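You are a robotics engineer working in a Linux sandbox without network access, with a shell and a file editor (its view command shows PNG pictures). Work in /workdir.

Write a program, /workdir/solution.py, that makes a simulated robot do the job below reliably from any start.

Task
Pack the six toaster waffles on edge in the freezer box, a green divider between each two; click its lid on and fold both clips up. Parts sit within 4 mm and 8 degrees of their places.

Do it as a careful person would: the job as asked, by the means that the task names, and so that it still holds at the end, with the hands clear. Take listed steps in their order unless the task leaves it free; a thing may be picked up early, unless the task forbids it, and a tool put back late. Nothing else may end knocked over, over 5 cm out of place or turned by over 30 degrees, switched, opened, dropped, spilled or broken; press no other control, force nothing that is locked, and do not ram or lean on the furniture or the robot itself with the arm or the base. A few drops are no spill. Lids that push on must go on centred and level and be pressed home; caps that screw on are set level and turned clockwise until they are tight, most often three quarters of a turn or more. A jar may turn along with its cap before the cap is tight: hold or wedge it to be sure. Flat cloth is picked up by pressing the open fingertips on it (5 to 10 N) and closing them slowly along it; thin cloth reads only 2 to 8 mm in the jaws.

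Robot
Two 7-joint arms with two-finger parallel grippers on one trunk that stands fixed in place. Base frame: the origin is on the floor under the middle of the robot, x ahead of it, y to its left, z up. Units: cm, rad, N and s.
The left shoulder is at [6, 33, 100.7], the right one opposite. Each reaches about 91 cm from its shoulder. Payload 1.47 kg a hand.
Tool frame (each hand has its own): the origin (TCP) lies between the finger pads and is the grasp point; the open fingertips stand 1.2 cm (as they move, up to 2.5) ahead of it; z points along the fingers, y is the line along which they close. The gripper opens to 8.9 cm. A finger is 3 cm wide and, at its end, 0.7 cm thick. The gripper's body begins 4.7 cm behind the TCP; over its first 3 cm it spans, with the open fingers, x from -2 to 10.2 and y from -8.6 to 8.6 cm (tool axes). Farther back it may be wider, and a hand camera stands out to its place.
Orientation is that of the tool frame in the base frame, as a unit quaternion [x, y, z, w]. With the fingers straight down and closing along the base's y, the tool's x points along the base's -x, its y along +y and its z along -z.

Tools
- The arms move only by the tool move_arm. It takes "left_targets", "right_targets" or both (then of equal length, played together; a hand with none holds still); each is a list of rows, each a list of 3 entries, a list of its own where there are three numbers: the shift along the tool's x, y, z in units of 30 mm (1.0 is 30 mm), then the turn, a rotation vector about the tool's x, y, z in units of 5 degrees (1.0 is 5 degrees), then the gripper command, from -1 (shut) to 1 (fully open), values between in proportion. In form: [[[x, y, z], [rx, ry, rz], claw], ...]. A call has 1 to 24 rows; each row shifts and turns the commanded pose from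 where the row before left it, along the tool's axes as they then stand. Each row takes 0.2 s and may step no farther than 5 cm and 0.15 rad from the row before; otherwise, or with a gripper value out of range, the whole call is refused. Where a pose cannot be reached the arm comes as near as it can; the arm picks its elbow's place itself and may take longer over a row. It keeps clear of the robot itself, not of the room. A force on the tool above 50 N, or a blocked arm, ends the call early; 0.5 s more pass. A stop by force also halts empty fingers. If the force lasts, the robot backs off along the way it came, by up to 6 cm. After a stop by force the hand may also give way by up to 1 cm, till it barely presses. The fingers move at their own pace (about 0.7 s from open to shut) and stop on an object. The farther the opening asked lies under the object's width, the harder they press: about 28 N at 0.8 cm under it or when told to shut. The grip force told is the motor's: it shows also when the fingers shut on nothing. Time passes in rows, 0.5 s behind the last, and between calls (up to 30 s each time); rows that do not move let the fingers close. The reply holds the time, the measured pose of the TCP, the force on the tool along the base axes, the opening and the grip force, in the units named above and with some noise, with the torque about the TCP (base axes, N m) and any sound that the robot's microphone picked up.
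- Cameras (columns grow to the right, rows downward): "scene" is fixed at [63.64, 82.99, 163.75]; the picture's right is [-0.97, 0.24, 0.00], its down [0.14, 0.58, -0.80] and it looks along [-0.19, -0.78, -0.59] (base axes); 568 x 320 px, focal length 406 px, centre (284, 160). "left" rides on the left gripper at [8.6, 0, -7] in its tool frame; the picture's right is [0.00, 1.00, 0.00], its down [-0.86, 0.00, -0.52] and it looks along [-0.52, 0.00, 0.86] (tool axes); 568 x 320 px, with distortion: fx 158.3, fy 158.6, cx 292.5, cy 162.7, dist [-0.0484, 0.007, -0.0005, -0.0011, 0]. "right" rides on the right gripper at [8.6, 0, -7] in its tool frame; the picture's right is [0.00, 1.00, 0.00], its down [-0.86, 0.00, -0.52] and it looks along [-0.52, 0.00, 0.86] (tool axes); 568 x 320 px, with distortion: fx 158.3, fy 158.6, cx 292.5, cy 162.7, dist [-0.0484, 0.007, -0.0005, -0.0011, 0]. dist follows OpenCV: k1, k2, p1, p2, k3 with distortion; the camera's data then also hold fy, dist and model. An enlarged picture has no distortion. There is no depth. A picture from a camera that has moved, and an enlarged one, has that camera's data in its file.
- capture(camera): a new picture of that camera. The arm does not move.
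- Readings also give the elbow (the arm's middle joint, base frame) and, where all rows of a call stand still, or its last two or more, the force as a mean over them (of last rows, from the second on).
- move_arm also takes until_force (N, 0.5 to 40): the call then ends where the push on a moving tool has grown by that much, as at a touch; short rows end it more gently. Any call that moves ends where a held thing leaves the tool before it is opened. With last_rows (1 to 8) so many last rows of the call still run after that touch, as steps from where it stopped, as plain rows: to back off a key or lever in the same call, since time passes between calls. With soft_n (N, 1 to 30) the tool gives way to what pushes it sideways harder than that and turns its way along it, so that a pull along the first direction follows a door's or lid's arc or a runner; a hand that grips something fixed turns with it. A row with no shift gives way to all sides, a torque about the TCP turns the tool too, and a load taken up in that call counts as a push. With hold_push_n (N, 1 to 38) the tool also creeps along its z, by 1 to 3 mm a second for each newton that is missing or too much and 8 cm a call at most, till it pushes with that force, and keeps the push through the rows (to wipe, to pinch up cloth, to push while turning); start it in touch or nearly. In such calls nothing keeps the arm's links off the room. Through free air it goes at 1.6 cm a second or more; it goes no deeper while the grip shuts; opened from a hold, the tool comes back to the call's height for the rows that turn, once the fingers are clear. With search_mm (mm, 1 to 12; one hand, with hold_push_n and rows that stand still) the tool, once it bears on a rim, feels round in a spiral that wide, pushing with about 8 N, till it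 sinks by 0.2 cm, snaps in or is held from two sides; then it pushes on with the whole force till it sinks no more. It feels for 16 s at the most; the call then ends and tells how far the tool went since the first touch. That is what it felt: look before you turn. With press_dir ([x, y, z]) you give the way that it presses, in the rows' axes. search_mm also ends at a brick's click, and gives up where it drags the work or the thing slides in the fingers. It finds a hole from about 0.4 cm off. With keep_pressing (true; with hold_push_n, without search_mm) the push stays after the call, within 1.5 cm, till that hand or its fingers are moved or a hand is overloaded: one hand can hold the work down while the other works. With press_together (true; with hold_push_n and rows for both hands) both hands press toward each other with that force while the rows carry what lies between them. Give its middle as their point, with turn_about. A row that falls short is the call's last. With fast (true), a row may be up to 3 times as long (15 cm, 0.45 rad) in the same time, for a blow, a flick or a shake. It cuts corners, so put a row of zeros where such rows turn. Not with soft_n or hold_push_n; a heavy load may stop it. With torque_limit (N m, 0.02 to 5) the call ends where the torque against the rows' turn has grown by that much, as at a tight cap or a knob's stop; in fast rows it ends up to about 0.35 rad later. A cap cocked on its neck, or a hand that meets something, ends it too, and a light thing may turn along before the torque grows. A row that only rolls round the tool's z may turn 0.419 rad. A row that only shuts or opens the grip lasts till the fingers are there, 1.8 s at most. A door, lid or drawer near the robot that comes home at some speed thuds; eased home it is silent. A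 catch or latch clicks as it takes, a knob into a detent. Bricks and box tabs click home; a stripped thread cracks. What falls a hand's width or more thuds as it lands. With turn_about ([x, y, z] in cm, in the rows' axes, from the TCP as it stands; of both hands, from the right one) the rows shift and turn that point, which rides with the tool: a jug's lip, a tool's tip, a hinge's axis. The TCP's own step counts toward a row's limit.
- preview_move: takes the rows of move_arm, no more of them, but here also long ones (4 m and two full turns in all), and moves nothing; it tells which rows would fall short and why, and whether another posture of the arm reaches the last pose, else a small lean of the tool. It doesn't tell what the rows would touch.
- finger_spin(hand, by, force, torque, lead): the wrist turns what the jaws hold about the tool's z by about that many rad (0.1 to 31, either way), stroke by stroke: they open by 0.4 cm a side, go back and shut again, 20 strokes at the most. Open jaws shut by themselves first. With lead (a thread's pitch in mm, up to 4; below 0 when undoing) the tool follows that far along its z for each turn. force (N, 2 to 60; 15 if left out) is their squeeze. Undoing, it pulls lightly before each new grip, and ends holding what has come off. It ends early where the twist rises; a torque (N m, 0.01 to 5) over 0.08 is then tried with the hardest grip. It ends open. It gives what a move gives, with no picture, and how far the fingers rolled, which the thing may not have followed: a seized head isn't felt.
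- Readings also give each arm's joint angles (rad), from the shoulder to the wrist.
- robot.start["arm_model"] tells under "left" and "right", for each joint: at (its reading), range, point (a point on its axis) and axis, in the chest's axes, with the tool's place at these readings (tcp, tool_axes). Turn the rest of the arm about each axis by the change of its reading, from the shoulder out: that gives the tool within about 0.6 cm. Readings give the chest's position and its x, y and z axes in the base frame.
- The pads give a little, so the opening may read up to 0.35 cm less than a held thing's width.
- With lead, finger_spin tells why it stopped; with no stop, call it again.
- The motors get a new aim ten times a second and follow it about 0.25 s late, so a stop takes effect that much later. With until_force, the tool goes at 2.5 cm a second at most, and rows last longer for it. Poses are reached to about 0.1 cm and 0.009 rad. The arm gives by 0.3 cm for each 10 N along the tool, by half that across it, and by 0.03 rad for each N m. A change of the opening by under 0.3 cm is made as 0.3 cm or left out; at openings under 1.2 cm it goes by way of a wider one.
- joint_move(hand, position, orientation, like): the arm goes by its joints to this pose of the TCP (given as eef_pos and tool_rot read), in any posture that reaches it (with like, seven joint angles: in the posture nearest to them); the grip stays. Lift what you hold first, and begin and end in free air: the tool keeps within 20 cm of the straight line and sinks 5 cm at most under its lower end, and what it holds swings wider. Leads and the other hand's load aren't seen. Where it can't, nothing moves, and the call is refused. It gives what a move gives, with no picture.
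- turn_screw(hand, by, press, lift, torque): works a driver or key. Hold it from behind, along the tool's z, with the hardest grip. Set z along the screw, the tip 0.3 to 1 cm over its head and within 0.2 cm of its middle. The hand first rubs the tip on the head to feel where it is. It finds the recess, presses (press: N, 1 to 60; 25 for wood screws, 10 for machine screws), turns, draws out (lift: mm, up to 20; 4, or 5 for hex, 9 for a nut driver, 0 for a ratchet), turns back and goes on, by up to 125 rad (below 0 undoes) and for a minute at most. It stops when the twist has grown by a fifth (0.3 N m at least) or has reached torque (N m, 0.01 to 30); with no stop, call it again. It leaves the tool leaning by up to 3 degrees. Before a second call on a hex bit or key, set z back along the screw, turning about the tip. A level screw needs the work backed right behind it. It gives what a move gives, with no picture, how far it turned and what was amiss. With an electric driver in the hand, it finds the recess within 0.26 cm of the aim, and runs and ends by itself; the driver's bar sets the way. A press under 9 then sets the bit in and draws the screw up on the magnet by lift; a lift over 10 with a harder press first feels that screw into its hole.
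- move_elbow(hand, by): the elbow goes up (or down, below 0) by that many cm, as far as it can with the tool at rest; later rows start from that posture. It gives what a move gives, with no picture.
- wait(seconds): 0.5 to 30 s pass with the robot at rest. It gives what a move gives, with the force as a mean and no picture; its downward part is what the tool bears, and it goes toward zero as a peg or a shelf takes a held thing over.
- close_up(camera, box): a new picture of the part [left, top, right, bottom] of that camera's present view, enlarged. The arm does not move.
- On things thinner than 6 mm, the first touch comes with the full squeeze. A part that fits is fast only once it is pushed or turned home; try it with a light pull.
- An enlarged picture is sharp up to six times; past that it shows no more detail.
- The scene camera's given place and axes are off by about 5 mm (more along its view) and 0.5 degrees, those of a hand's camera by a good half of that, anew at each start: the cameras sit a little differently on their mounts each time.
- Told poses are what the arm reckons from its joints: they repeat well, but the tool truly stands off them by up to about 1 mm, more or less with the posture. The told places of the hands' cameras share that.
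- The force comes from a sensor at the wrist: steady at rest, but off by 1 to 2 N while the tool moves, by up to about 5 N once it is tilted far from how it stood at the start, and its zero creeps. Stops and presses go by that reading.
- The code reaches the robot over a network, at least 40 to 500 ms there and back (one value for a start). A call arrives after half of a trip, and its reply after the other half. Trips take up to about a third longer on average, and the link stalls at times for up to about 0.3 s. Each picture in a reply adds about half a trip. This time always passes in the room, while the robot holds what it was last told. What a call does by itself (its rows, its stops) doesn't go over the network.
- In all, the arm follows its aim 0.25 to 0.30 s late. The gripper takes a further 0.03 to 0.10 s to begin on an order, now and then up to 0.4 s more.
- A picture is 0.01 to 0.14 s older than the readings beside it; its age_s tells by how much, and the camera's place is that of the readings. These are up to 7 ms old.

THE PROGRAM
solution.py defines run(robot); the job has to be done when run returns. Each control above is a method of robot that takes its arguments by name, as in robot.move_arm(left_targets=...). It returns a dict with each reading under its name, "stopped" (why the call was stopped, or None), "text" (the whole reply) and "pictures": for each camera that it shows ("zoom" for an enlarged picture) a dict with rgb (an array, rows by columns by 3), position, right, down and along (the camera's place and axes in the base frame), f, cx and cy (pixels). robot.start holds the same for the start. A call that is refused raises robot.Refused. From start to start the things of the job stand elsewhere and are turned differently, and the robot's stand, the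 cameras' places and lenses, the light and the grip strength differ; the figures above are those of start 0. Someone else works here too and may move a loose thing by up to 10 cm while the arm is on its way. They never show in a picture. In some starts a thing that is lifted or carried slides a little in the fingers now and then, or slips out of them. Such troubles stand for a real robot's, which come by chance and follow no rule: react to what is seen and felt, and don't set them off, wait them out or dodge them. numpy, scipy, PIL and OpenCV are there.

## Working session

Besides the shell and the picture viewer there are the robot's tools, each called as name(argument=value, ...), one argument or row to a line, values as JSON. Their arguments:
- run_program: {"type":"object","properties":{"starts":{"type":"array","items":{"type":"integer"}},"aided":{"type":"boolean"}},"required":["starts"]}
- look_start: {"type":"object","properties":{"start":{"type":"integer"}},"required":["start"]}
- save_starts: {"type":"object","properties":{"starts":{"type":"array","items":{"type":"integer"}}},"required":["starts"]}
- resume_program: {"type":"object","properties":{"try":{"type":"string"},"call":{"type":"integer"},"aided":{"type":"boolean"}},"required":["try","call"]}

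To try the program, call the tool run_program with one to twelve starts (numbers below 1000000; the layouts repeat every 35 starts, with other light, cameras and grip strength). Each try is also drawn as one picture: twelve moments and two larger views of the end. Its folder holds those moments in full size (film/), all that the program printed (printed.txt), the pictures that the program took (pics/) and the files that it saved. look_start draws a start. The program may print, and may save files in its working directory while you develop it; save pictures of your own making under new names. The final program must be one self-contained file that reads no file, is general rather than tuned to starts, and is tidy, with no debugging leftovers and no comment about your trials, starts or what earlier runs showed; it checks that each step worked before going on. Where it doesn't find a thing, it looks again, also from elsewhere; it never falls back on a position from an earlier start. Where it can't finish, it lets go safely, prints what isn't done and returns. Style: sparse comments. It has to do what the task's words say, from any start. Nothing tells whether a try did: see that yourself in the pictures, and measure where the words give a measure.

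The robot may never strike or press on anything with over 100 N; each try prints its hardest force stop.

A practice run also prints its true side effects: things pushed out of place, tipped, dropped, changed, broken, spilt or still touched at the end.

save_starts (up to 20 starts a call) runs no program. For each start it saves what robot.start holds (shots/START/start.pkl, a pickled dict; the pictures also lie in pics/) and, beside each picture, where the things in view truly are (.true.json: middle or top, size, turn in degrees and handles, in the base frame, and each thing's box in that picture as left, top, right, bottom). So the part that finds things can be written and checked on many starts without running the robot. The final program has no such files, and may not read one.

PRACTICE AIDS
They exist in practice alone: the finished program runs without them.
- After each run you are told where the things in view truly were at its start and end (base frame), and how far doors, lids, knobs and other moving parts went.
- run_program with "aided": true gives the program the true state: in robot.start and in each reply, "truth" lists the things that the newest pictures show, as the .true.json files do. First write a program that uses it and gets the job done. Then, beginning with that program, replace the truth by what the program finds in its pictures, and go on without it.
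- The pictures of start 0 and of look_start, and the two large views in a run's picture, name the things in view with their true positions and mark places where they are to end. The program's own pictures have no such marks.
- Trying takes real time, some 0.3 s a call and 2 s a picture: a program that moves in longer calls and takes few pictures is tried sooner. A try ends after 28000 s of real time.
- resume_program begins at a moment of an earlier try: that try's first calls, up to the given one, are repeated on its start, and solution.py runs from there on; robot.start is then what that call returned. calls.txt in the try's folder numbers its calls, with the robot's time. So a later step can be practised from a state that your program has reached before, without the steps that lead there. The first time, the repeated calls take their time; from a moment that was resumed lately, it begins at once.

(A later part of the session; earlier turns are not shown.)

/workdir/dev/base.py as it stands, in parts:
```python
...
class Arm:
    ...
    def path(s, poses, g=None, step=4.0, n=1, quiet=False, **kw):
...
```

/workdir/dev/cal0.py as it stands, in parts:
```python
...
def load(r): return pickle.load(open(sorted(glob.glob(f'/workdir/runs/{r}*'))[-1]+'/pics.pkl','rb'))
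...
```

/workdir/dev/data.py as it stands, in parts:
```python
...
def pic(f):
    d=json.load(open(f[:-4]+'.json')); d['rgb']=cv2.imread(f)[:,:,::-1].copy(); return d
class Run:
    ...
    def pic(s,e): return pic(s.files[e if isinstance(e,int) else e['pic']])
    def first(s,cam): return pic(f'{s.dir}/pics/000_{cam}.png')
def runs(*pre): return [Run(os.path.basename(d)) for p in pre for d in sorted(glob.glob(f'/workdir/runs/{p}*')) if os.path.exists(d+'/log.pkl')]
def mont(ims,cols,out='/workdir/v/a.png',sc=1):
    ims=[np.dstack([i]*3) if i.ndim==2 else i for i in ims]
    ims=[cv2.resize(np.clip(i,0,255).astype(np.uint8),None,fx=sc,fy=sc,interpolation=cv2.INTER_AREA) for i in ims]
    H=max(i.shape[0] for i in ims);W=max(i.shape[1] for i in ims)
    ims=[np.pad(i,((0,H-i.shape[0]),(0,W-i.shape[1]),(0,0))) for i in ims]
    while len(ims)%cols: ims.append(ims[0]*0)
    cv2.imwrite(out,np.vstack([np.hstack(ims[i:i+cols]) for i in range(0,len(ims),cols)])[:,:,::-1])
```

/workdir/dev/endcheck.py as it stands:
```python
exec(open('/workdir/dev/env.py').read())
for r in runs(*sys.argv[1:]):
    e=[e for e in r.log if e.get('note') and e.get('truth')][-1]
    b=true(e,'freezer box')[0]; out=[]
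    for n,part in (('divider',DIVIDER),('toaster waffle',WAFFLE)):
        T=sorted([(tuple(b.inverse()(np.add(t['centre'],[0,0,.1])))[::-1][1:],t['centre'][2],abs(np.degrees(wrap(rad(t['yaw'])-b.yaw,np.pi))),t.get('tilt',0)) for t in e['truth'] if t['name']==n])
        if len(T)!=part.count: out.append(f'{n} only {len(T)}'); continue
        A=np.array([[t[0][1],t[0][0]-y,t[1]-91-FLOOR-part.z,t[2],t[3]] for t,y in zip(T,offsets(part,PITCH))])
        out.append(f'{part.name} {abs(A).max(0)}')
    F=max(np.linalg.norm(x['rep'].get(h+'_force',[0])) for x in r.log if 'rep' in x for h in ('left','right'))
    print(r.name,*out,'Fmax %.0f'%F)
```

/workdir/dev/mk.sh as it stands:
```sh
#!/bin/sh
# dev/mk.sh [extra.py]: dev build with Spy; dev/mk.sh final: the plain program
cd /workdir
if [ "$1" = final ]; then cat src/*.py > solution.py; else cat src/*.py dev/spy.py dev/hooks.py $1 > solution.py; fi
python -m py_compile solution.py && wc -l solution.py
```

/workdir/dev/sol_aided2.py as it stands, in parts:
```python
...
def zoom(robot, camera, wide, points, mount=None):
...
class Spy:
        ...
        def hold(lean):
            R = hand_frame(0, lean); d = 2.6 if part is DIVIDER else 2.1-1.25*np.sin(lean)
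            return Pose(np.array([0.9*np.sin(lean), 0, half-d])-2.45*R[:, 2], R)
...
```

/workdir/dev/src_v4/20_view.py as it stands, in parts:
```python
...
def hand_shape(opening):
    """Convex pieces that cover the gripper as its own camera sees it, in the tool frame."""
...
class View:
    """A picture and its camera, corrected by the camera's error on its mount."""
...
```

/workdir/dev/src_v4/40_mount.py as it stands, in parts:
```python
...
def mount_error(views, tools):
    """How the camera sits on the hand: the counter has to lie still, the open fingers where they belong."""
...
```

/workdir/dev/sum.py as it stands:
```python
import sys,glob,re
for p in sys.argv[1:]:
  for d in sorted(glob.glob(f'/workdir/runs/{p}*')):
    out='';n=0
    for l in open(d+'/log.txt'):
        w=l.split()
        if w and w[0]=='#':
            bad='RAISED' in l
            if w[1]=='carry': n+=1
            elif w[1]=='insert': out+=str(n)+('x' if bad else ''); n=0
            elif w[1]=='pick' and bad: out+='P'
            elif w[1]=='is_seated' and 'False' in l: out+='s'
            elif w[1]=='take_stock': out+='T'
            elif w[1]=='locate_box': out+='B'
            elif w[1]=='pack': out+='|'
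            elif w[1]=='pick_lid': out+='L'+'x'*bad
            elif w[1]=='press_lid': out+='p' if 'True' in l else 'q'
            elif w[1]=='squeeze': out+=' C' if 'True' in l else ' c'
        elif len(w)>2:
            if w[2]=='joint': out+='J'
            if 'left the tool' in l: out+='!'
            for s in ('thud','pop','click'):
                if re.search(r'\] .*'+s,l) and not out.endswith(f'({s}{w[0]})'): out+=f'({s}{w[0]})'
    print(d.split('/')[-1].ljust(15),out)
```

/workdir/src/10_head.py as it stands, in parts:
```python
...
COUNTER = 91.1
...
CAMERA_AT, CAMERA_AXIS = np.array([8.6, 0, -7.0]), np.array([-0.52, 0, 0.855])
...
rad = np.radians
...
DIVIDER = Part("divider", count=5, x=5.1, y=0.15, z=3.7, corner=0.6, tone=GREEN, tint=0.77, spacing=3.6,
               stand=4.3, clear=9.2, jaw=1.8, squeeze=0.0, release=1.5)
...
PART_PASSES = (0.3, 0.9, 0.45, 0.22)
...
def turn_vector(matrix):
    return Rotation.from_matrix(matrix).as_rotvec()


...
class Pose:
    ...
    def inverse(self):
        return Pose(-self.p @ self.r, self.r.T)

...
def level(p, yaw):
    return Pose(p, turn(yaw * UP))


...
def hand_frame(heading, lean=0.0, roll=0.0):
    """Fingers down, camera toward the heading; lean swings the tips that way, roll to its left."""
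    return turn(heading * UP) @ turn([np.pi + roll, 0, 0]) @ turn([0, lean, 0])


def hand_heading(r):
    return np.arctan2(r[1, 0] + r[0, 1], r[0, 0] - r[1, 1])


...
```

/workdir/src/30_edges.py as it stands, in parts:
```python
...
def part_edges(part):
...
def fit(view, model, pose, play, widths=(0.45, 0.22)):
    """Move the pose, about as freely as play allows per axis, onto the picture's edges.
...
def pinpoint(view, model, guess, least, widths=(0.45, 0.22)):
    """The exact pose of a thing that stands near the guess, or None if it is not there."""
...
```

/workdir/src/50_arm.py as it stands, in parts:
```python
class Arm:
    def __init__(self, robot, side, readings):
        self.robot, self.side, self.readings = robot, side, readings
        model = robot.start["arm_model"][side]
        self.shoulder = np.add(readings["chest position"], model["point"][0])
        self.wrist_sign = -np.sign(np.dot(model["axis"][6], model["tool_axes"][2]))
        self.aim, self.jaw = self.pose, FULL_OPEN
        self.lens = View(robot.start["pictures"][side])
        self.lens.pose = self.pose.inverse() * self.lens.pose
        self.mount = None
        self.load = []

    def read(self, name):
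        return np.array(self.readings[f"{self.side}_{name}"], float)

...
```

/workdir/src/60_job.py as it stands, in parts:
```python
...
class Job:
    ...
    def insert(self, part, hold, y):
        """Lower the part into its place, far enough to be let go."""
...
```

View /workdir/v/a.png

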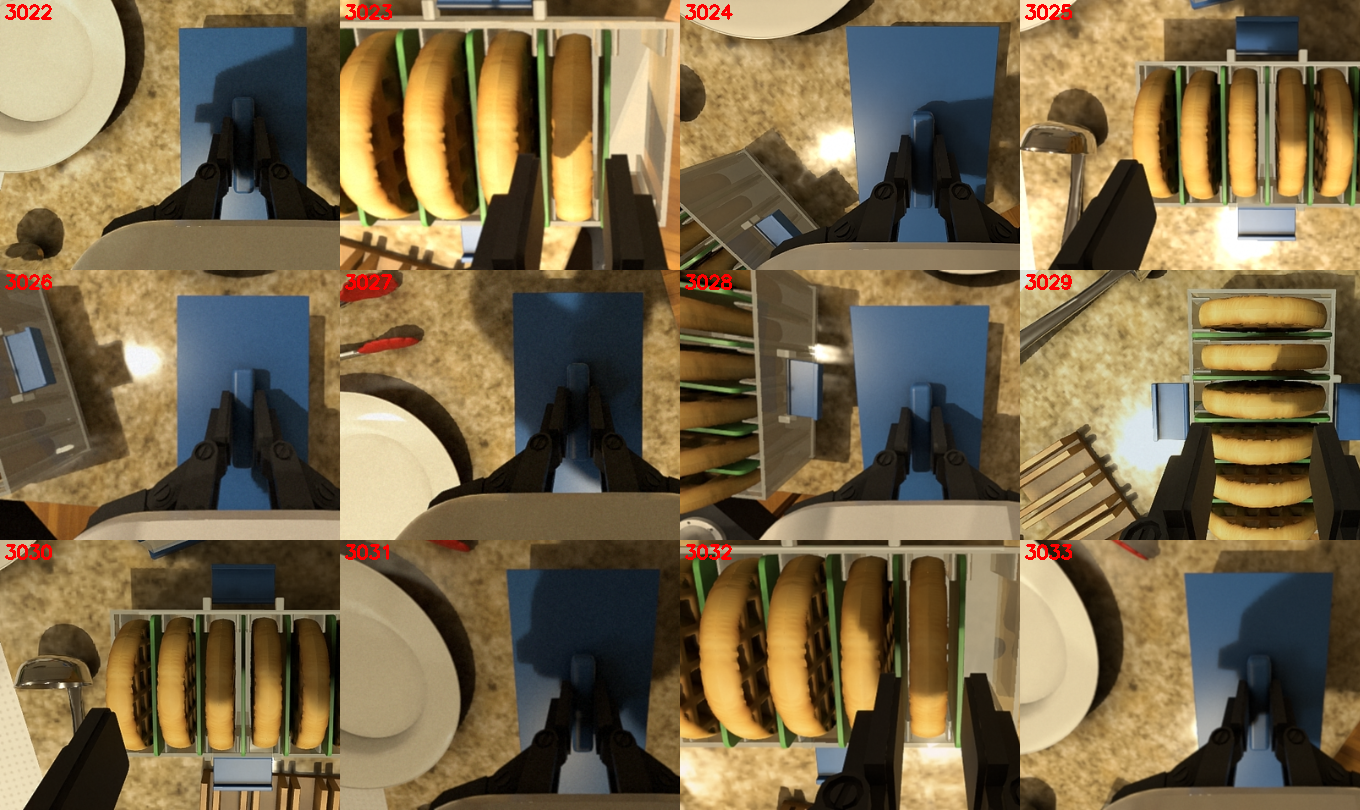

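```bash
cd /workdir && cat > dev/packed.py <<'E'
# the picture of the packed box just before the lid is taken, for unaided runs
import sys; sys.path.insert(0,'/workdir/dev')
from data import *
ims=[]
for p in sys.argv[1:]:
  for d in sorted(glob.glob(f'/workdir/runs/{p}*')):
    F=sorted(glob.glob(d+'/pics/*zoom.png'),key=lambda f:int(f.split('/')[-1].split('_')[0]))[-14:]
    f=min(F,key=lambda f:abs(json.load(open(f[:-4]+'.json'))['position'][2]-120.08))
    im=cv2.imread(f)[:,:,::-1]; s=min(240/im.shape[0],320/im.shape[1]); im=cv2.resize(im,None,fx=s,fy=s,interpolation=cv2.INTER_AREA)
    cv2.putText(im,d[-4:],(4,18),0,.6,(255,0,0),2); ims.append(im)
mont(ims,4)
E
rm -f v/a.png v/b.png; python dev/packed.py 027; python - <<'E'
import sys; sys.path.insert(0,'/workdir/dev')
from data import *
ims=[]
for n in '057_zoom 076_zoom 095_zoom 107_zoom 113_zoom 117_right 124_right 128_zoom 134_zoom 149_zoom 173_zoom 216_zoom'.split():
    im=cv2.imread(f'/workdir/runs/027_start3023/pics/{n}.png')[:,:,::-1]; s=min(240/im.shape[0],320/im.shape[1]); im=cv2.resize(im,None,fx=s,fy=s,interpolation=cv2.INTER_AREA); cv2.putText(im,n[:3],(4,18),0,.6,(255,0,0),2); ims.append(im)
mont(ims,4,'/workdir/v/b.png')
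E
```

```text
(no output)
```

View /workdir/v/a.png

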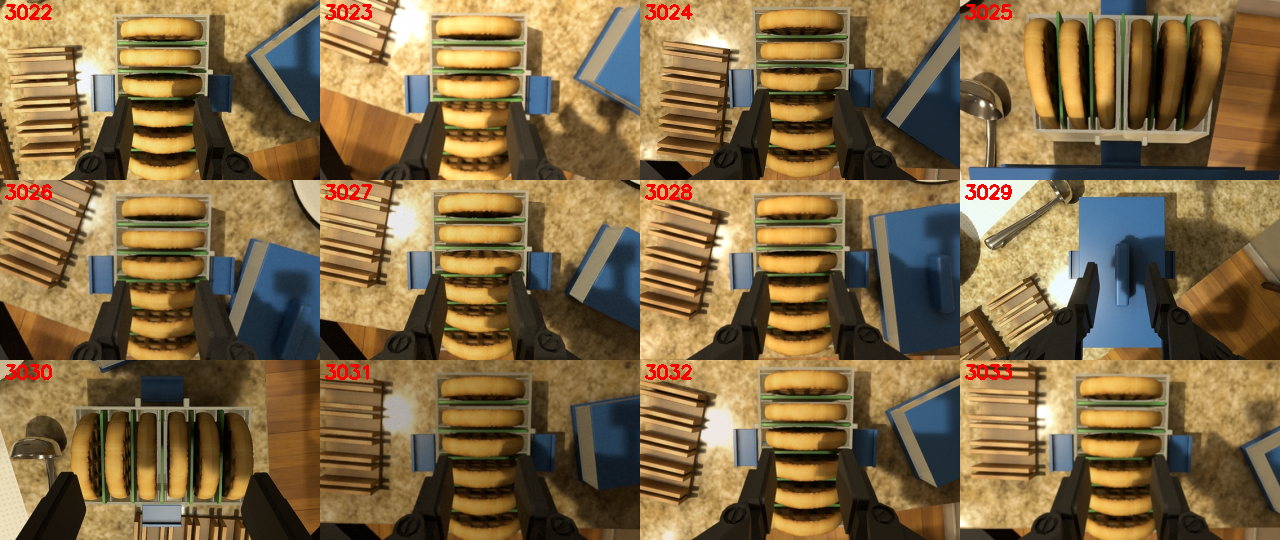

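View /workdir/v/b.png

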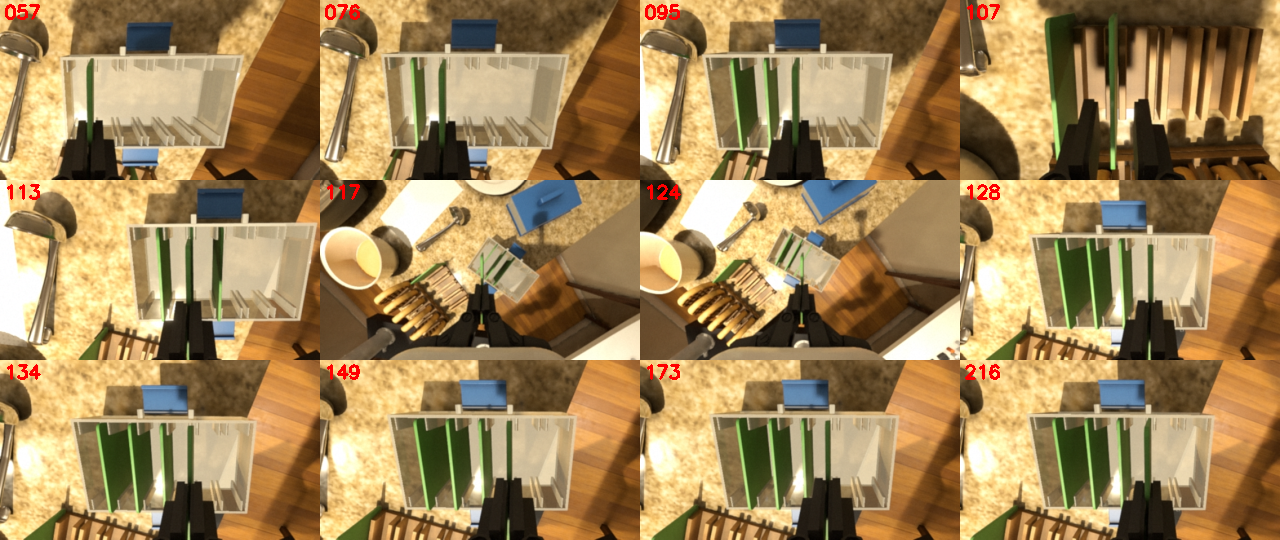

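```bash
cd /workdir; cp solution.py dev/final_v41.py; dev/mk.sh
```

```text
1164 solution.py
```

run_program(
  starts=[3023,3031,3026,3029],
  aided=true,
)

```text
start 3023: the program ran to its end; ended at 393 s after 240 calls; force stops 0; side effects: none; picture: runs/028_start3023/film.png
truly, at the start (base frame, cm): freezer box middle [64.8, -24.1, 94.3], turned -28.0 degrees; divider middle [48.2, -17.4, 95.3], turned -46.0 degrees; divider middle [50.8, -14.9, 95.3], turned -46.0 degrees; divider middle [53.4, -12.4, 95.3], turned -46.0 degrees; divider middle [56.0, -9.9, 95.3], turned -46.0 degrees; divider middle [58.6, -7.4, 95.3], turned -46.0 degrees; toaster waffle middle [37.7, -10.2, 96.7], turned -43.0 degrees; toaster waffle middle [40.3, -7.5, 96.7], turned -43.0 degrees; toaster waffle middle [42.8, -4.8, 96.7], turned -43.0 degrees; toaster waffle middle [45.3, -2.1, 96.7], turned -43.0 degrees; toaster waffle middle [47.9, 0.6, 96.7], turned -43.0 degrees; toaster waffle middle [50.4, 3.3, 96.7], turned -43.0 degrees; freezer box lid middle [85.7, -40.2, 94.5], turned 36.0 degrees; toast rack middle [44.1, -3.4, 93.2], turned -43.0 degrees; divider holder middle [53.4, -12.4, 92.4], turned -46.0 degrees; batter bowl middle [59.9, 13.0, 95.5], turned -135.0 degrees
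truly, at the end (base frame, cm): freezer box middle [65.1, -24.1, 94.3], turned -28.0 degrees; divider middle [68.1, -18.7, 95.1], turned -28.0 degrees; divider middle [65.2, -24.1, 95.1], turned -28.0 degrees; divider middle [63.7, -26.9, 95.1], turned -28.0 degrees; divider middle [62.2, -29.6, 95.1], turned -28.0 degrees; toaster waffle middle [68.7, -17.2, 96.4], turned -28.0 degrees; toaster waffle middle [67.3, -20.0, 96.3], turned -29.0 degrees; toaster waffle middle [65.9, -22.8, 96.3], turned -28.0 degrees; toaster waffle middle [64.4, -25.5, 96.3], turned -28.0 degrees; toaster waffle middle [62.9, -28.3, 96.3], turned -28.0 degrees; toaster waffle middle [61.5, -30.9, 96.3], turned -28.0 degrees; freezer box lid middle [65.1, -24.1, 100.7], turned 152.0 degrees; left box clip middle [59.7, -21.2, 97.4], turned to -0.0 degrees (shut 0.0, open 90.0)
truly, parts that move: left box clip turns from 0 (shut) to 90 (open) degrees: 90 at the start, -0 to 90 on the way, -0 at the end; right box clip turns from 0 (shut) to 90 (open) degrees: 90 at the start, -0 to 90 on the way, -0 at the end
Done: the box is packed, its lid is on and both clips are up.

start 3031: the program ran to its end; ended at 449 s after 256 calls; force stops 0; side effects: none; picture: runs/028_start3031/film.png
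truly, at the start (base frame, cm): freezer box middle [58.2, -27.3, 94.3], turned -44.0 degrees; divider middle [40.2, -17.8, 95.3], turned -48.0 degrees; divider middle [42.9, -15.4, 95.3], turned -48.0 degrees; divider middle [45.6, -13.0, 95.3], turned -48.0 degrees; divider middle [48.3, -10.6, 95.3], turned -48.0 degrees; divider middle [50.9, -8.2, 95.3], turned -48.0 degrees; toaster waffle middle [29.4, -11.2, 96.7], turned -45.0 degrees; toaster waffle middle [32.0, -8.6, 96.7], turned -45.0 degrees; toaster waffle middle [34.6, -6.0, 96.7], turned -45.0 degrees; toaster waffle middle [37.3, -3.4, 96.7], turned -45.0 degrees; toaster waffle middle [39.9, -0.8, 96.7], turned -45.0 degrees; toaster waffle middle [42.5, 1.8, 96.7], turned -45.0 degrees; freezer box lid middle [76.9, -42.1, 94.5], turned 55.0 degrees; right box clip middle [63.9, -32.7, 95.9], turned to 90.0 degrees (shut 0.0, open 90.0); left box clip middle [52.6, -21.9, 95.9], turned to 90.0 degrees (shut 0.0, open 90.0); batter bowl middle [52.8, 13.0, 95.5], turned -135.0 degrees
truly, at the end (base frame, cm): freezer box middle [58.4, -27.4, 94.3], turned -43.0 degrees; divider middle [60.6, -25.1, 95.1], turned -43.0 degrees; divider middle [58.4, -27.3, 95.1], turned -43.0 degrees; divider middle [56.3, -29.7, 95.1], turned -43.0 degrees; divider middle [54.2, -31.9, 95.1], turned -43.0 degrees; toaster waffle middle [61.5, -24.1, 96.3], turned -43.0 degrees; toaster waffle middle [59.5, -26.2, 96.4], turned -43.0 degrees; toaster waffle middle [57.3, -28.6, 96.4], turned -43.0 degrees; toaster waffle middle [55.1, -30.8, 96.4], turned -43.0 degrees; toaster waffle middle [53.2, -33.0, 96.4], turned -43.0 degrees; freezer box lid middle [58.4, -27.4, 100.7], turned 137.0 degrees; left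 box clip middle [53.9, -23.2, 97.4], turned to -0.0 degrees (shut 0.0, open 90.0); right box clip middle [63.0, -31.6, 97.4], turned to -0.0 degrees (shut 0.0, open 90.0)
truly, parts that move: right box clip turns from 0 (shut) to 90 (open) degrees: 90 at the start, -0 to 90 on the way, -0 at the end; left box clip turns from 0 (shut) to 90 (open) degrees: 90 at the start, -0 to 90 on the way, -0 at the end
Done: the box is packed, its lid is on and both clips are up.

start 3026: the program ran to its end; ended at 364 s after 242 calls; force stops 0; side effects: none; picture: runs/028_start3026/film.png
truly, at the start (base frame, cm): freezer box middle [61.5, -22.2, 94.3], turned -24.0 degrees; divider middle [44.1, -14.7, 95.3], turned -46.0 degrees; divider middle [46.7, -12.2, 95.3], turned -46.0 degrees; divider middle [49.3, -9.7, 95.3], turned -46.0 degrees; divider middle [51.9, -7.2, 95.3], turned -46.0 degrees; divider middle [54.5, -4.7, 95.3], turned -46.0 degrees; toaster waffle middle [33.8, -7.9, 96.7], turned -41.0 degrees; toaster waffle middle [36.2, -5.1, 96.7], turned -41.0 degrees; toaster waffle middle [38.7, -2.3, 96.7], turned -41.0 degrees; toaster waffle middle [41.1, 0.5, 96.7], turned -41.0 degrees; toaster waffle middle [43.5, 3.3, 96.7], turned -41.0 degrees; toaster waffle middle [45.9, 6.1, 96.7], turned -41.0 degrees; freezer box lid middle [73.6, -34.5, 94.5], turned -40.0 degrees; toast rack middle [39.9, -0.9, 93.2], turned -41.0 degrees; divider holder middle [49.3, -9.7, 92.4], turned -46.0 degrees; left box clip middle [54.3, -19.0, 95.9], turned to 90.0 degrees (shut 0.0, open 90.0)
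truly, at the end (base frame, cm): freezer box middle [61.4, -22.4, 94.3], turned -25.0 degrees; divider middle [64.1, -16.8, 95.1], turned -25.0 degrees; divider middle [62.8, -19.6, 95.1], turned -25.0 degrees; divider middle [61.5, -22.5, 95.1], turned -25.0 degrees; divider middle [60.2, -25.3, 95.1], turned -24.0 degrees; divider middle [58.9, -28.0, 95.1], turned -25.0 degrees; toaster waffle middle [64.8, -15.3, 96.3], turned -25.0 degrees; toaster waffle middle [63.4, -18.3, 96.3], turned -25.0 degrees; toaster waffle middle [62.1, -20.9, 96.3], turned -25.0 degrees; toaster waffle middle [60.7, -23.9, 96.3], turned -25.0 degrees; toaster waffle middle [59.5, -26.6, 96.3], turned -25.0 degrees; toaster waffle middle [58.2, -29.5, 96.3], turned -25.0 degrees; freezer box lid middle [61.4, -22.4, 100.7], turned -25.0 degrees; left box clip middle [55.8, -19.8, 97.4], turned to 0.0 degrees (shut 0.0, open 90.0); batter bowl middle [56.4, 16.5, 95.5], turned -135.0 degrees
truly, parts that move: left box clip turns from 0 (shut) to 90 (open) degrees: 90 at the start, 0 to 90 on the way, 0 at the end; right box clip turns from 0 (shut) to 90 (open) degrees: 90 at the start, -0 to 90 on the way, -0 at the end
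Done: the box is packed, its lid is on and both clips are up.

start 3029: the program ran to its end; ended at 410 s after 252 calls; force stops 0; side effects: none; picture: runs/028_start3029/film.png
truly, at the start (base frame, cm): freezer box middle [58.3, -27.1, 94.3], turned -82.0 degrees; divider middle [38.4, -15.5, 95.3], turned -51.0 degrees; divider middle [41.2, -13.2, 95.3], turned -51.0 degrees; divider middle [44.0, -10.9, 95.3], turned -51.0 degrees; divider middle [46.8, -8.7, 95.3], turned -51.0 degrees; divider middle [49.6, -6.4, 95.3], turned -51.0 degrees; toaster waffle middle [27.3, -9.0, 96.7], turned -48.0 degrees; toaster waffle middle [30.1, -6.5, 96.7], turned -48.0 degrees; toaster waffle middle [32.8, -4.0, 96.7], turned -48.0 degrees; toaster waffle middle [35.6, -1.6, 96.7], turned -48.0 degrees; toaster waffle middle [38.3, 0.9, 96.7], turned -48.0 degrees; toaster waffle middle [41.1, 3.4, 96.7], turned -48.0 degrees; freezer box lid middle [74.6, -42.7, 94.5], turned 110.0 degrees; toast rack middle [34.2, -2.8, 93.2], turned -48.0 degrees; divider holder middle [44.0, -10.9, 92.4], turned -51.0 degrees; batter bowl middle [52.8, 13.0, 95.5], turned -135.0 degrees
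truly, at the end (base frame, cm): freezer box middle [58.2, -26.9, 94.3], turned -83.0 degrees; divider middle [64.3, -26.2, 95.1], turned -83.0 degrees; divider middle [61.2, -26.6, 95.1], turned -83.0 degrees; divider middle [58.2, -27.0, 95.1], turned -83.0 degrees; divider middle [55.1, -27.4, 95.1], turned -83.0 degrees; divider middle [52.0, -27.8, 95.1], turned -83.0 degrees; toaster waffle middle [65.8, -26.1, 96.3], turned -83.0 degrees; toaster waffle middle [62.8, -26.3, 96.4], turned -83.0 degrees; toaster waffle middle [59.6, -26.8, 96.4], turned -83.0 degrees; toaster waffle middle [56.5, -27.1, 96.4], turned -83.0 degrees; toaster waffle middle [53.5, -27.6, 96.4], turned -83.0 degrees; toaster waffle middle [50.4, -28.0, 96.3], turned -83.0 degrees; freezer box lid middle [58.2, -26.9, 100.7], turned 97.0 degrees; right box clip middle [58.9, -33.1, 97.4], turned to -0.0 degrees (shut 0.0, open 90.0); left box clip middle [57.4, -20.8, 97.4], turned to -0.0 degrees (shut 0.0, open 90.0)
truly, parts that move: right box clip turns from 0 (shut) to 90 (open) degrees: 90 at the start, -0 to 90 on the way, -0 at the end; left box clip turns from 0 (shut) to 90 (open) degrees: 90 at the start, -0 to 90 on the way, -0 at the end
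Done: the box is packed, its lid is on and both clips are up.
```

```bash
cd /workdir && dev/mk.sh final; python dev/sum.py 028; python dev/endcheck.py 028; grep -h "lid_edges" runs/028_start3026/log.txt runs/028_start3029/log.txt | cut -c1-170; rm -f v/a.png; python - <<'E'
import sys; sys.path.insert(0,'/workdir/dev')
from data import *
ims=[]
def add(d,n,crop=None):
    im=cv2.imread(f'/workdir/runs/027_start{d}/pics/{n}.png')[:,:,::-1]
    s=min(260/im.shape[0],440/im.shape[1]); im=cv2.resize(im,None,fx=s,fy=s,interpolation=cv2.INTER_AREA); cv2.putText(im,f'{d} {n[:3]}',(4,18),0,.6,(255,0,0),2); ims.append(im)
for d in (3026,3029):
    F=sorted(os.path.basename(f)[:-4] for f in glob.glob(f'/workdir/runs/027_start{d}/pics/*.png'))
    print(d,F[-20:])
    k=[i for i,f in enumerate(F) if 'right' in f and i>len(F)-20][0]
    add(d,F[3]); add(d,F[k-1]); add(d,F[k+1])
mont(ims,3)
F=sorted(os.path.basename(f)[:-4] for f in glob.glob(f'/workdir/runs/027_start3031/pics/*.png')); print(' '.join(F))
E
```

```text
1102 solution.py
028_start3023   B11111|111111|Lp(click223)(click228) CJ
028_start3026   B11111|111111|Lp(click228)(click231) C
028_start3029   B1J1111|111111|Lp(click240)(click241) C
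028_start3031   JB11111|1111J11|Lp(click238)(click245) C
028_start3023 divider [0.11 0.05 0.   0.   0.  ] waffle [ 0.1   0.09  0.05  1.   90.  ] Fmax 30
028_start3026 divider [0.14 0.07 0.   1.   0.  ] waffle [ 0.1   0.12  0.05  0.   90.  ] Fmax 25
028_start3029 divider [0.14 0.09 0.   0.   0.  ] waffle [ 0.14  0.16  0.05  0.   90.  ] Fmax 25
028_start3031 divider [0.07 0.1  0.   0.   0.  ] waffle [ 0.09  0.12  0.05  0.   90.  ] Fmax 32
# search ((V V V) lid_edges <60.00 0.00 91.10 y0.0 t0.0> 60) -> (<73.80 -34.80 91.10 y-37.9 t0.0> 0.83)
# search ((V) lid_edges <55.00 -14.85 91.10 y0.0 t0.0> 46) -> (<73.40 -34.45 91.10 y-38.6 t0.0> 0.97)
# search ((V) lid_edges <73.40 -34.45 91.10 y-38.6 t0.0> 1.60 0.14 0.15) -> (<73.55 -34.45 91.10 y-39.7 t0.0> 0.99)
# fit (V lid_edges <73.55 -34.45 91.10 y-39.7 t0.0>  (0.45 0.22)) -> (<73.56 -34.47 91.10 y-39.8 t0.0> 0.68)
# search ((V) lid_edges <73.56 -34.47 91.10 y-39.8 t0.0> 1.60 0.14 0.15) -> (<73.41 -34.32 91.10 y-40.9 t0.0> 0.94)
# fit (V lid_edges <73.41 -34.32 91.10 y-40.9 t0.0>  (0.45 0.22)) -> (<73.47 -34.38 91.10 y-39.8 t0.0> 0.78)
# fit (V lid_edges <61.55 -22.15 103.09 y-23.1 t0.1>  (1.20 0.50 0.22)) -> (<61.60 -22.13 103.10 y-23.1 t0.6> 0.65)
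# search ((V) lid_edges <61.52 -22.15 97.35 y-23.3 t0.0> 1.60 0.14 0.15) -> (<61.67 -22.15 97.35 y-22.1 t0.0> 0.78)
# fit (V lid_edges <61.67 -22.15 97.35 y-22.1 t0.0>  (0.45 0.22)) -> (<61.57 -22.17 97.35 y-23.3 t0.0> 0.33)
# search ((V V V) lid_edges <60.00 0.00 91.10 y0.0 t0.0> 60) -> (<75.00 -42.60 91.10 y-71.1 t0.0> 0.84)
# search ((V) lid_edges <55.00 -14.85 91.10 y0.0 t0.0> 46) -> (<74.60 -42.85 91.10 y-70.7 t0.0> 0.95)
# search ((V) lid_edges <74.60 -42.85 91.10 y-70.7 t0.0> 1.60 0.14 0.15) -> (<74.60 -42.70 91.10 y-69.6 t0.0> 0.94)
# fit (V lid_edges <74.60 -42.70 91.10 y-69.6 t0.0>  (0.45 0.22)) -> (<74.60 -42.69 91.10 y-70.0 t0.0> 0.81)
# search ((V) lid_edges <74.60 -42.69 91.10 y-70.0 t0.0> 1.60 0.14 0.15) -> (<74.60 -42.69 91.10 y-70.0 t0.0> 0.90)
# fit (V lid_edges <74.60 -42.69 91.10 y-70.0 t0.0>  (0.45 0.22)) -> (<74.55 -42.64 91.10 y-70.0 t0.0> 0.54)
# fit (V lid_edges <58.03 -26.88 103.20 y-82.4 t0.3>  (1.20 0.50 0.22)) -> (<58.08 -26.97 103.11 y-82.7 t1.1> 0.69)
# search ((V) lid_edges <58.06 -26.88 97.35 y-82.4 t0.0> 1.60 0.14 0.15) -> (<58.21 -26.88 97.35 y-82.4 t0.0> 0.83)
# fit (V lid_edges <58.21 -26.88 97.35 y-82.4 t0.0>  (0.45 0.22)) -> (<58.15 -26.89 97.35 y-82.0 t0.0> 0.55)
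3026 ['213_zoom', '219_zoom', '225_zoom', '228_zoom', '230_zoom', '234_right', '236_right', '238_right', '240_right', '242_right', '245_right', '247_zoom', '249_zoom', '252_zoom', '254_zoom', '256_zoom', '270_zoom', '291_zoom', '293_zoom', '297_right']
3029 ['224_zoom', '230_zoom', '236_zoom', '238_zoom', '240_zoom', '245_right', '247_right', '249_right', '251_right', '253_right', '255_right', '257_zoom', '259_zoom', '263_zoom', '265_zoom', '267_zoom', '281_zoom', '307_zoom', '310_zoom', '314_right']
000_left 000_right 000_scene 007_right 011_right 013_right 016_right 018_right 022_right 024_right 027_right 029_right 032_right 034_right 036_right 039_right 041_right 044_zoom 050_zoom 061_zoom 064_zoom 070_zoom 080_zoom 083_zoom 089_zoom 099_zoom 101_zoom 107_zoom 117_zoom 119_zoom 125_zoom 134_zoom 137_right 139_right 141_right 145_zoom 150_zoom 157_zoom 161_zoom 167_zoom 173_zoom 177_zoom 182_right 184_right 186_right 190_zoom 195_zoom 202_zoom 205_zoom 211_zoom 217_zoom 222_zoom 227_zoom 234_zoom 236_zoom 242_zoom 248_zoom 250_zoom 252_zoom 256_zoom 258_zoom 260_zoom 277_zoom 304_zoom 306_zoom 310_right
```

View /workdir/v/a.png

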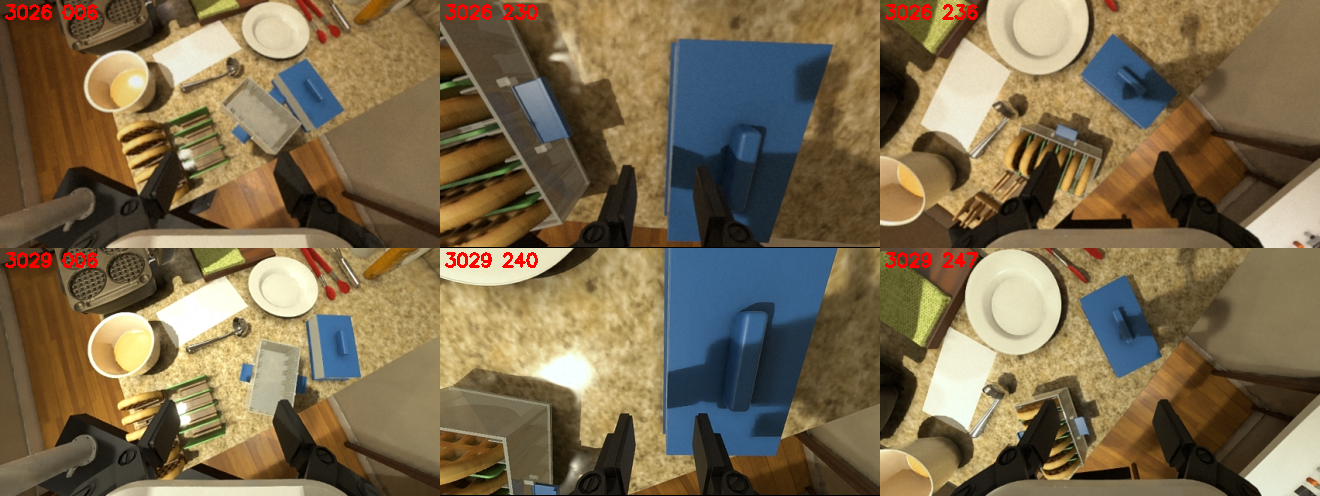

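```bash
cd /workdir; sed -n 104,200p runs/027_start3023/calls.txt | awk '{printf "%s%s%.1f ", ($4=="move_arm"?"":"\n"$1" "$4" "), "", $2-p; p=$2}'; echo; python - <<'E'
exec(open('/workdir/dev/env.py').read())
d='/workdir/runs/027_start3023/pics/'
cam=None
def tool(p):
    v=View(p); a=np.array([[0,1,0],[-.855,0,-.519],[-.519,0,.855]]).T
    return v.told*Pose(CAMERA_AT,Rotation.from_matrix(a).as_matrix()).inverse()
C=[pic(d+n+'_right.png') for n in ('010','013','015','018')]
m=mount_error([View(p) for p in C],[tool(p) for p in C]); print(m.p,np.degrees(turn_vector(m.r)))
box=level([64.8,-24.1,COUNTER],rad(-28))
for n in '057 076 095 128 134 141 149 157 165 173 216 232'.split():
    if n=='128': box=level([61.8,-30.9,COUNTER],rad(-26))
    p=pic(d+n+'_zoom.png'); T=tool(p); v=View(p,m,[T(s) for s in hand_shape(.3)])
    b=pinpoint(v,box_edges,box,.4); box=b or box
    lean=np.degrees(np.arccos(-T.r[2,2]))
    r=hand_frame(0,rad(round(lean/5)*5)); hold=Pose([.9*r[0,2],0,3.7-np.interp(lean,(25,35,45),(2.6,1.9,.85))]-2.45*r[:,2],r)
    seen,share=fit(v,part_edges(DIVIDER),T*hold.inverse(),np.array([1,1,0,0,0,0]),PART_PASSES)
    print(n,box.p,'%.1f'%np.degrees(box.yaw),'lean %.1f'%lean,'in hand',(hold*T.inverse()*seen).p,'%.2f'%share,'rel',(box.inverse()*seen).p,'%.1f'%np.degrees((box.inverse()*seen).yaw))
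for n in '161 167 173 177 190 195'.split():
    T=tool(pic('/workdir/runs/027_start3031/pics/'+n+'_zoom.png')); print(n,T.p,np.degrees([hand_heading(T.r),np.arccos(-T.r[2,2])]))
E
sed -n 145,165p runs/027_start3031/calls.txt | tr '\n' ';'; echo; grep -B12 -A3 "joint" runs/028_start3031/log.txt | tail -32 | grep -v "^#" | cut -c1-150
```

```text
104 close_up 161.3 1.8 2.9 3.2 1.1 
109 close_up 0.1 1.1 1.5 0.9 3.2 1.1 
115 close_up 0.1 1.1 1.8 0.9 3.4 1.7 1.2 
122 close_up 0.2 1.2 1.8 0.9 3.4 1.6 1.1 
129 close_up 0.2 1.1 1.8 0.8 3.6 1.6 1.1 
136 close_up 0.1 1.1 1.6 0.9 3.5 1.7 1.3 
143 close_up 0.2 1.1 1.5 0.9 3.1 2.6 3.4 1.7 1.6 1.7 1.9 1.7 1.1 1.3 2.8 
158 capture 0.2 1.9 
160 capture 0.2 1.5 
162 capture 0.2 4.1 
164 close_up 0.1 2.6 1.1 1.6 1.1 1.3 2.9 
171 capture 0.3 1.9 
173 capture 0.2 1.5 
175 capture 0.2 4.1 
177 close_up 0.2 2.6 1.1 1.4 2.7 
182 close_up 0.1 1.1 2.8 3.5 3.0 1.1 1.2 1.1 
190 close_up 0.2 2.9 
192 close_up 0.2 2.6 1.1 1.5 2.9 
197 close_up 0.2 1.0 3.0 3.4 
[ 0.35 -0.34  0.21] [ 0.07  0.08 -0.03]
057 [ 65.02 -24.18  91.1 ] -28.2 lean 15.3 in hand [ 0.25 -0.03  0.  ] 0.78 rel [ 0.3   6.15 13.02] -0.7
076 [ 65.06 -24.14  91.1 ] -28.5 lean 14.9 in hand [ 0.13 -0.02  0.  ] 0.83 rel [ 0.04  3.01 13.02] 0.1
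095 [ 65.1  -24.13  91.1 ] -28.6 lean 15.1 in hand [ 0.11 -0.03  0.  ] 0.83 rel [ 0.18 -0.13 12.96] -0.3
128 [ 62.82 -30.6   91.1 ] -26.9 lean 15.4 in hand [-0.39 -0.1   0.  ] 0.72 rel [-0.38 -3.16 12.94] 0.0
134 [ 62.28 -30.55  91.1 ] -26.8 lean 14.6 in hand [-0.35 -0.13 -0.  ] 0.67 rel [ 0.11 -3.06 12.9 ] 0.1
141 [ 62.26 -30.55  91.1 ] -26.7 lean 15.1 in hand [-0.36 -0.12 -0.  ] 0.56 rel [-0.08 -3.15 12.82] -0.2
149 [ 62.15 -30.62  91.1 ] -26.6 lean 14.9 in hand [-0.35 -0.11  0.  ] 0.67 rel [ 0.1  -3.03 12.97] -0.0
157 [ 62.   -30.51  91.1 ] -27.1 lean 14.9 in hand [-0.34 -0.12  0.  ] 0.61 rel [ 0.31 -3.15 13.05] 0.3
165 [ 62.15 -30.63  91.1 ] -26.6 lean 14.8 in hand [-0.32 -0.11 -0.  ] 0.67 rel [-0.11 -3.07 13.05] -0.5
173 [ 61.93 -30.97  91.1 ] -26.1 lean 15.0 in hand [-0.33 -0.08 -0.  ] 0.72 rel [ 0.06 -2.64 12.99] -0.0
216 [ 61.9  -30.97  91.1 ] -26.2 lean 15.1 in hand [ 0.13 -0.04  0.  ] 0.89 rel [ 0.18 -3.07 13.08] 0.1
232 [ 61.96 -30.9   91.1 ] -26.1 lean 15.1 in hand [ 0.08 -0.01  0.  ] 0.78 rel [-0.05 -6.35 13.01] -0.2
161 [ 31.81  -8.57 107.02] [-44.42  15.09]
167 [ 61.54 -23.73 113.98] [-43.87  15.11]
173 [ 61.45 -23.55 106.63] [-43.86  15.15]
177 [ 34.29  -5.96 106.98] [-44.38  15.13]
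190 [ 34.79  -5.3  106.95] [-47.79  15.14]
195 [ 59.36 -25.86 113.83] [-43.63  15.07]
145 262.7 s close_up;146 264.4 s move_arm;147 265.4 s move_arm;148 266.9 s move_arm;149 270.4 s move_arm;150 270.7 s capture;151 272.1 s move_arm;152 272.3 s capture;153 273.7 s move_arm;154 273.9 s capture;155 277.4 s move_arm;156 280.6 s move_arm;157 280.9 s close_up;158 283.7 s move_arm;159 284.9 s move_arm;160 286.6 s move_arm;161 289.4 s move_arm;162 289.6 s close_up;163 290.9 s move_arm;164 294.8 s move_arm;165 295.9 s move_arm;
1 t5.5 move_ l n22 p[33.01, 44.93, 120.63] F[-0.4, 0.0, -0.1] o8.88/0.1 q[0.4, -0.6, -0.5, 1.8, -0.3, 1.9, -0.1]  
2 t7.2 joint l n0 p[33.01, 45.01, 120.68] F[-0.4, 0.0, 0.1] o8.88/0.1 q[-0.1, -0.5, -0.2, 1.8, -0.1, 1.8, -0.3]  
3 t12.8 move_ r n24 p[47.26, -23.0, 117.96] F[0.1, -0.1, 0.6] o8.88/0.0 q[-0.5, -0.7, 0.6, 2.1, 0.2, 1.1, 0.3]  
4 t14.6 move_ r n5 p[48.25, -17.38, 117.86] F[0.4, -0.2, 0.1] o8.88/0.1 q[-0.1, -0.6, 0.4, 2.2, 0.4, 0.8, -0.3]  
5 capture {'camera': 'right'} pic 0
--
168 t303.8 move_ r n8 p[57.06, -28.17, 102.06] F[-0.3, 0.0, -0.1] o1.73/1.2 q[-1.7, -1.1, 1.3, 1.9, 1.0, 1.4, 0.2]  
169 t305.4 move_ r n1 p[57.06, -28.18, 102.07] F[-0.6, 0.2, 0.6] o2.0/0.2 q[-1.7, -1.1, 1.3, 1.9, 1.0, 1.4, 0.2]  
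170 t306.8 move_ r n3 p[57.07, -28.24, 106.58] F[-0.4, 0.0, 0.3] o2.0/0.1 q[-1.7, -1.0, 1.2, 1.8, 0.9, 1.5, 0.3]  
171 t308.3 move_ r n3 p[57.09, -28.07, 106.54] F[-0.2, 0.0, -0.1] o2.0/0.1 q[-1.7, -1.0, 1.2, 1.8, 0.9, 1.5, 0.3]  
172 close_up {'camera': 'right', 'box': [232, 116, 347, 232]} pic 44
173 t311.3 move_ r n9 p[32.93, -45.06, 120.68] F[-0.1, 0.3, 0.9] o2.0/0.0 q[-1.4, -0.7, 0.5, 1.8, 0.3, 1.9, -0.9]  
174 t313.9 joint r n0 p[33.04, -45.01, 120.71] F[-0.5, 0.3, 0.3] o2.0/0.0 q[-0.1, -0.5, -0.2, 1.8, -0.1, 1.8, -0.3]  
175 t317.3 move_ r n13 p[39.57, -0.58, 107.01] F[-0.3, -0.2, 0.2] o2.69/0.0 q[-0.2, -0.1, 1.1, 1.8, -0.2, 1.4, 1.7]  
176 close_up {'camera': 'right', 'box': [235, 117, 349, 232]} pic 45
```

```bash
cd /workdir; dev/mk.sh
```

```text
1164 solution.py
```

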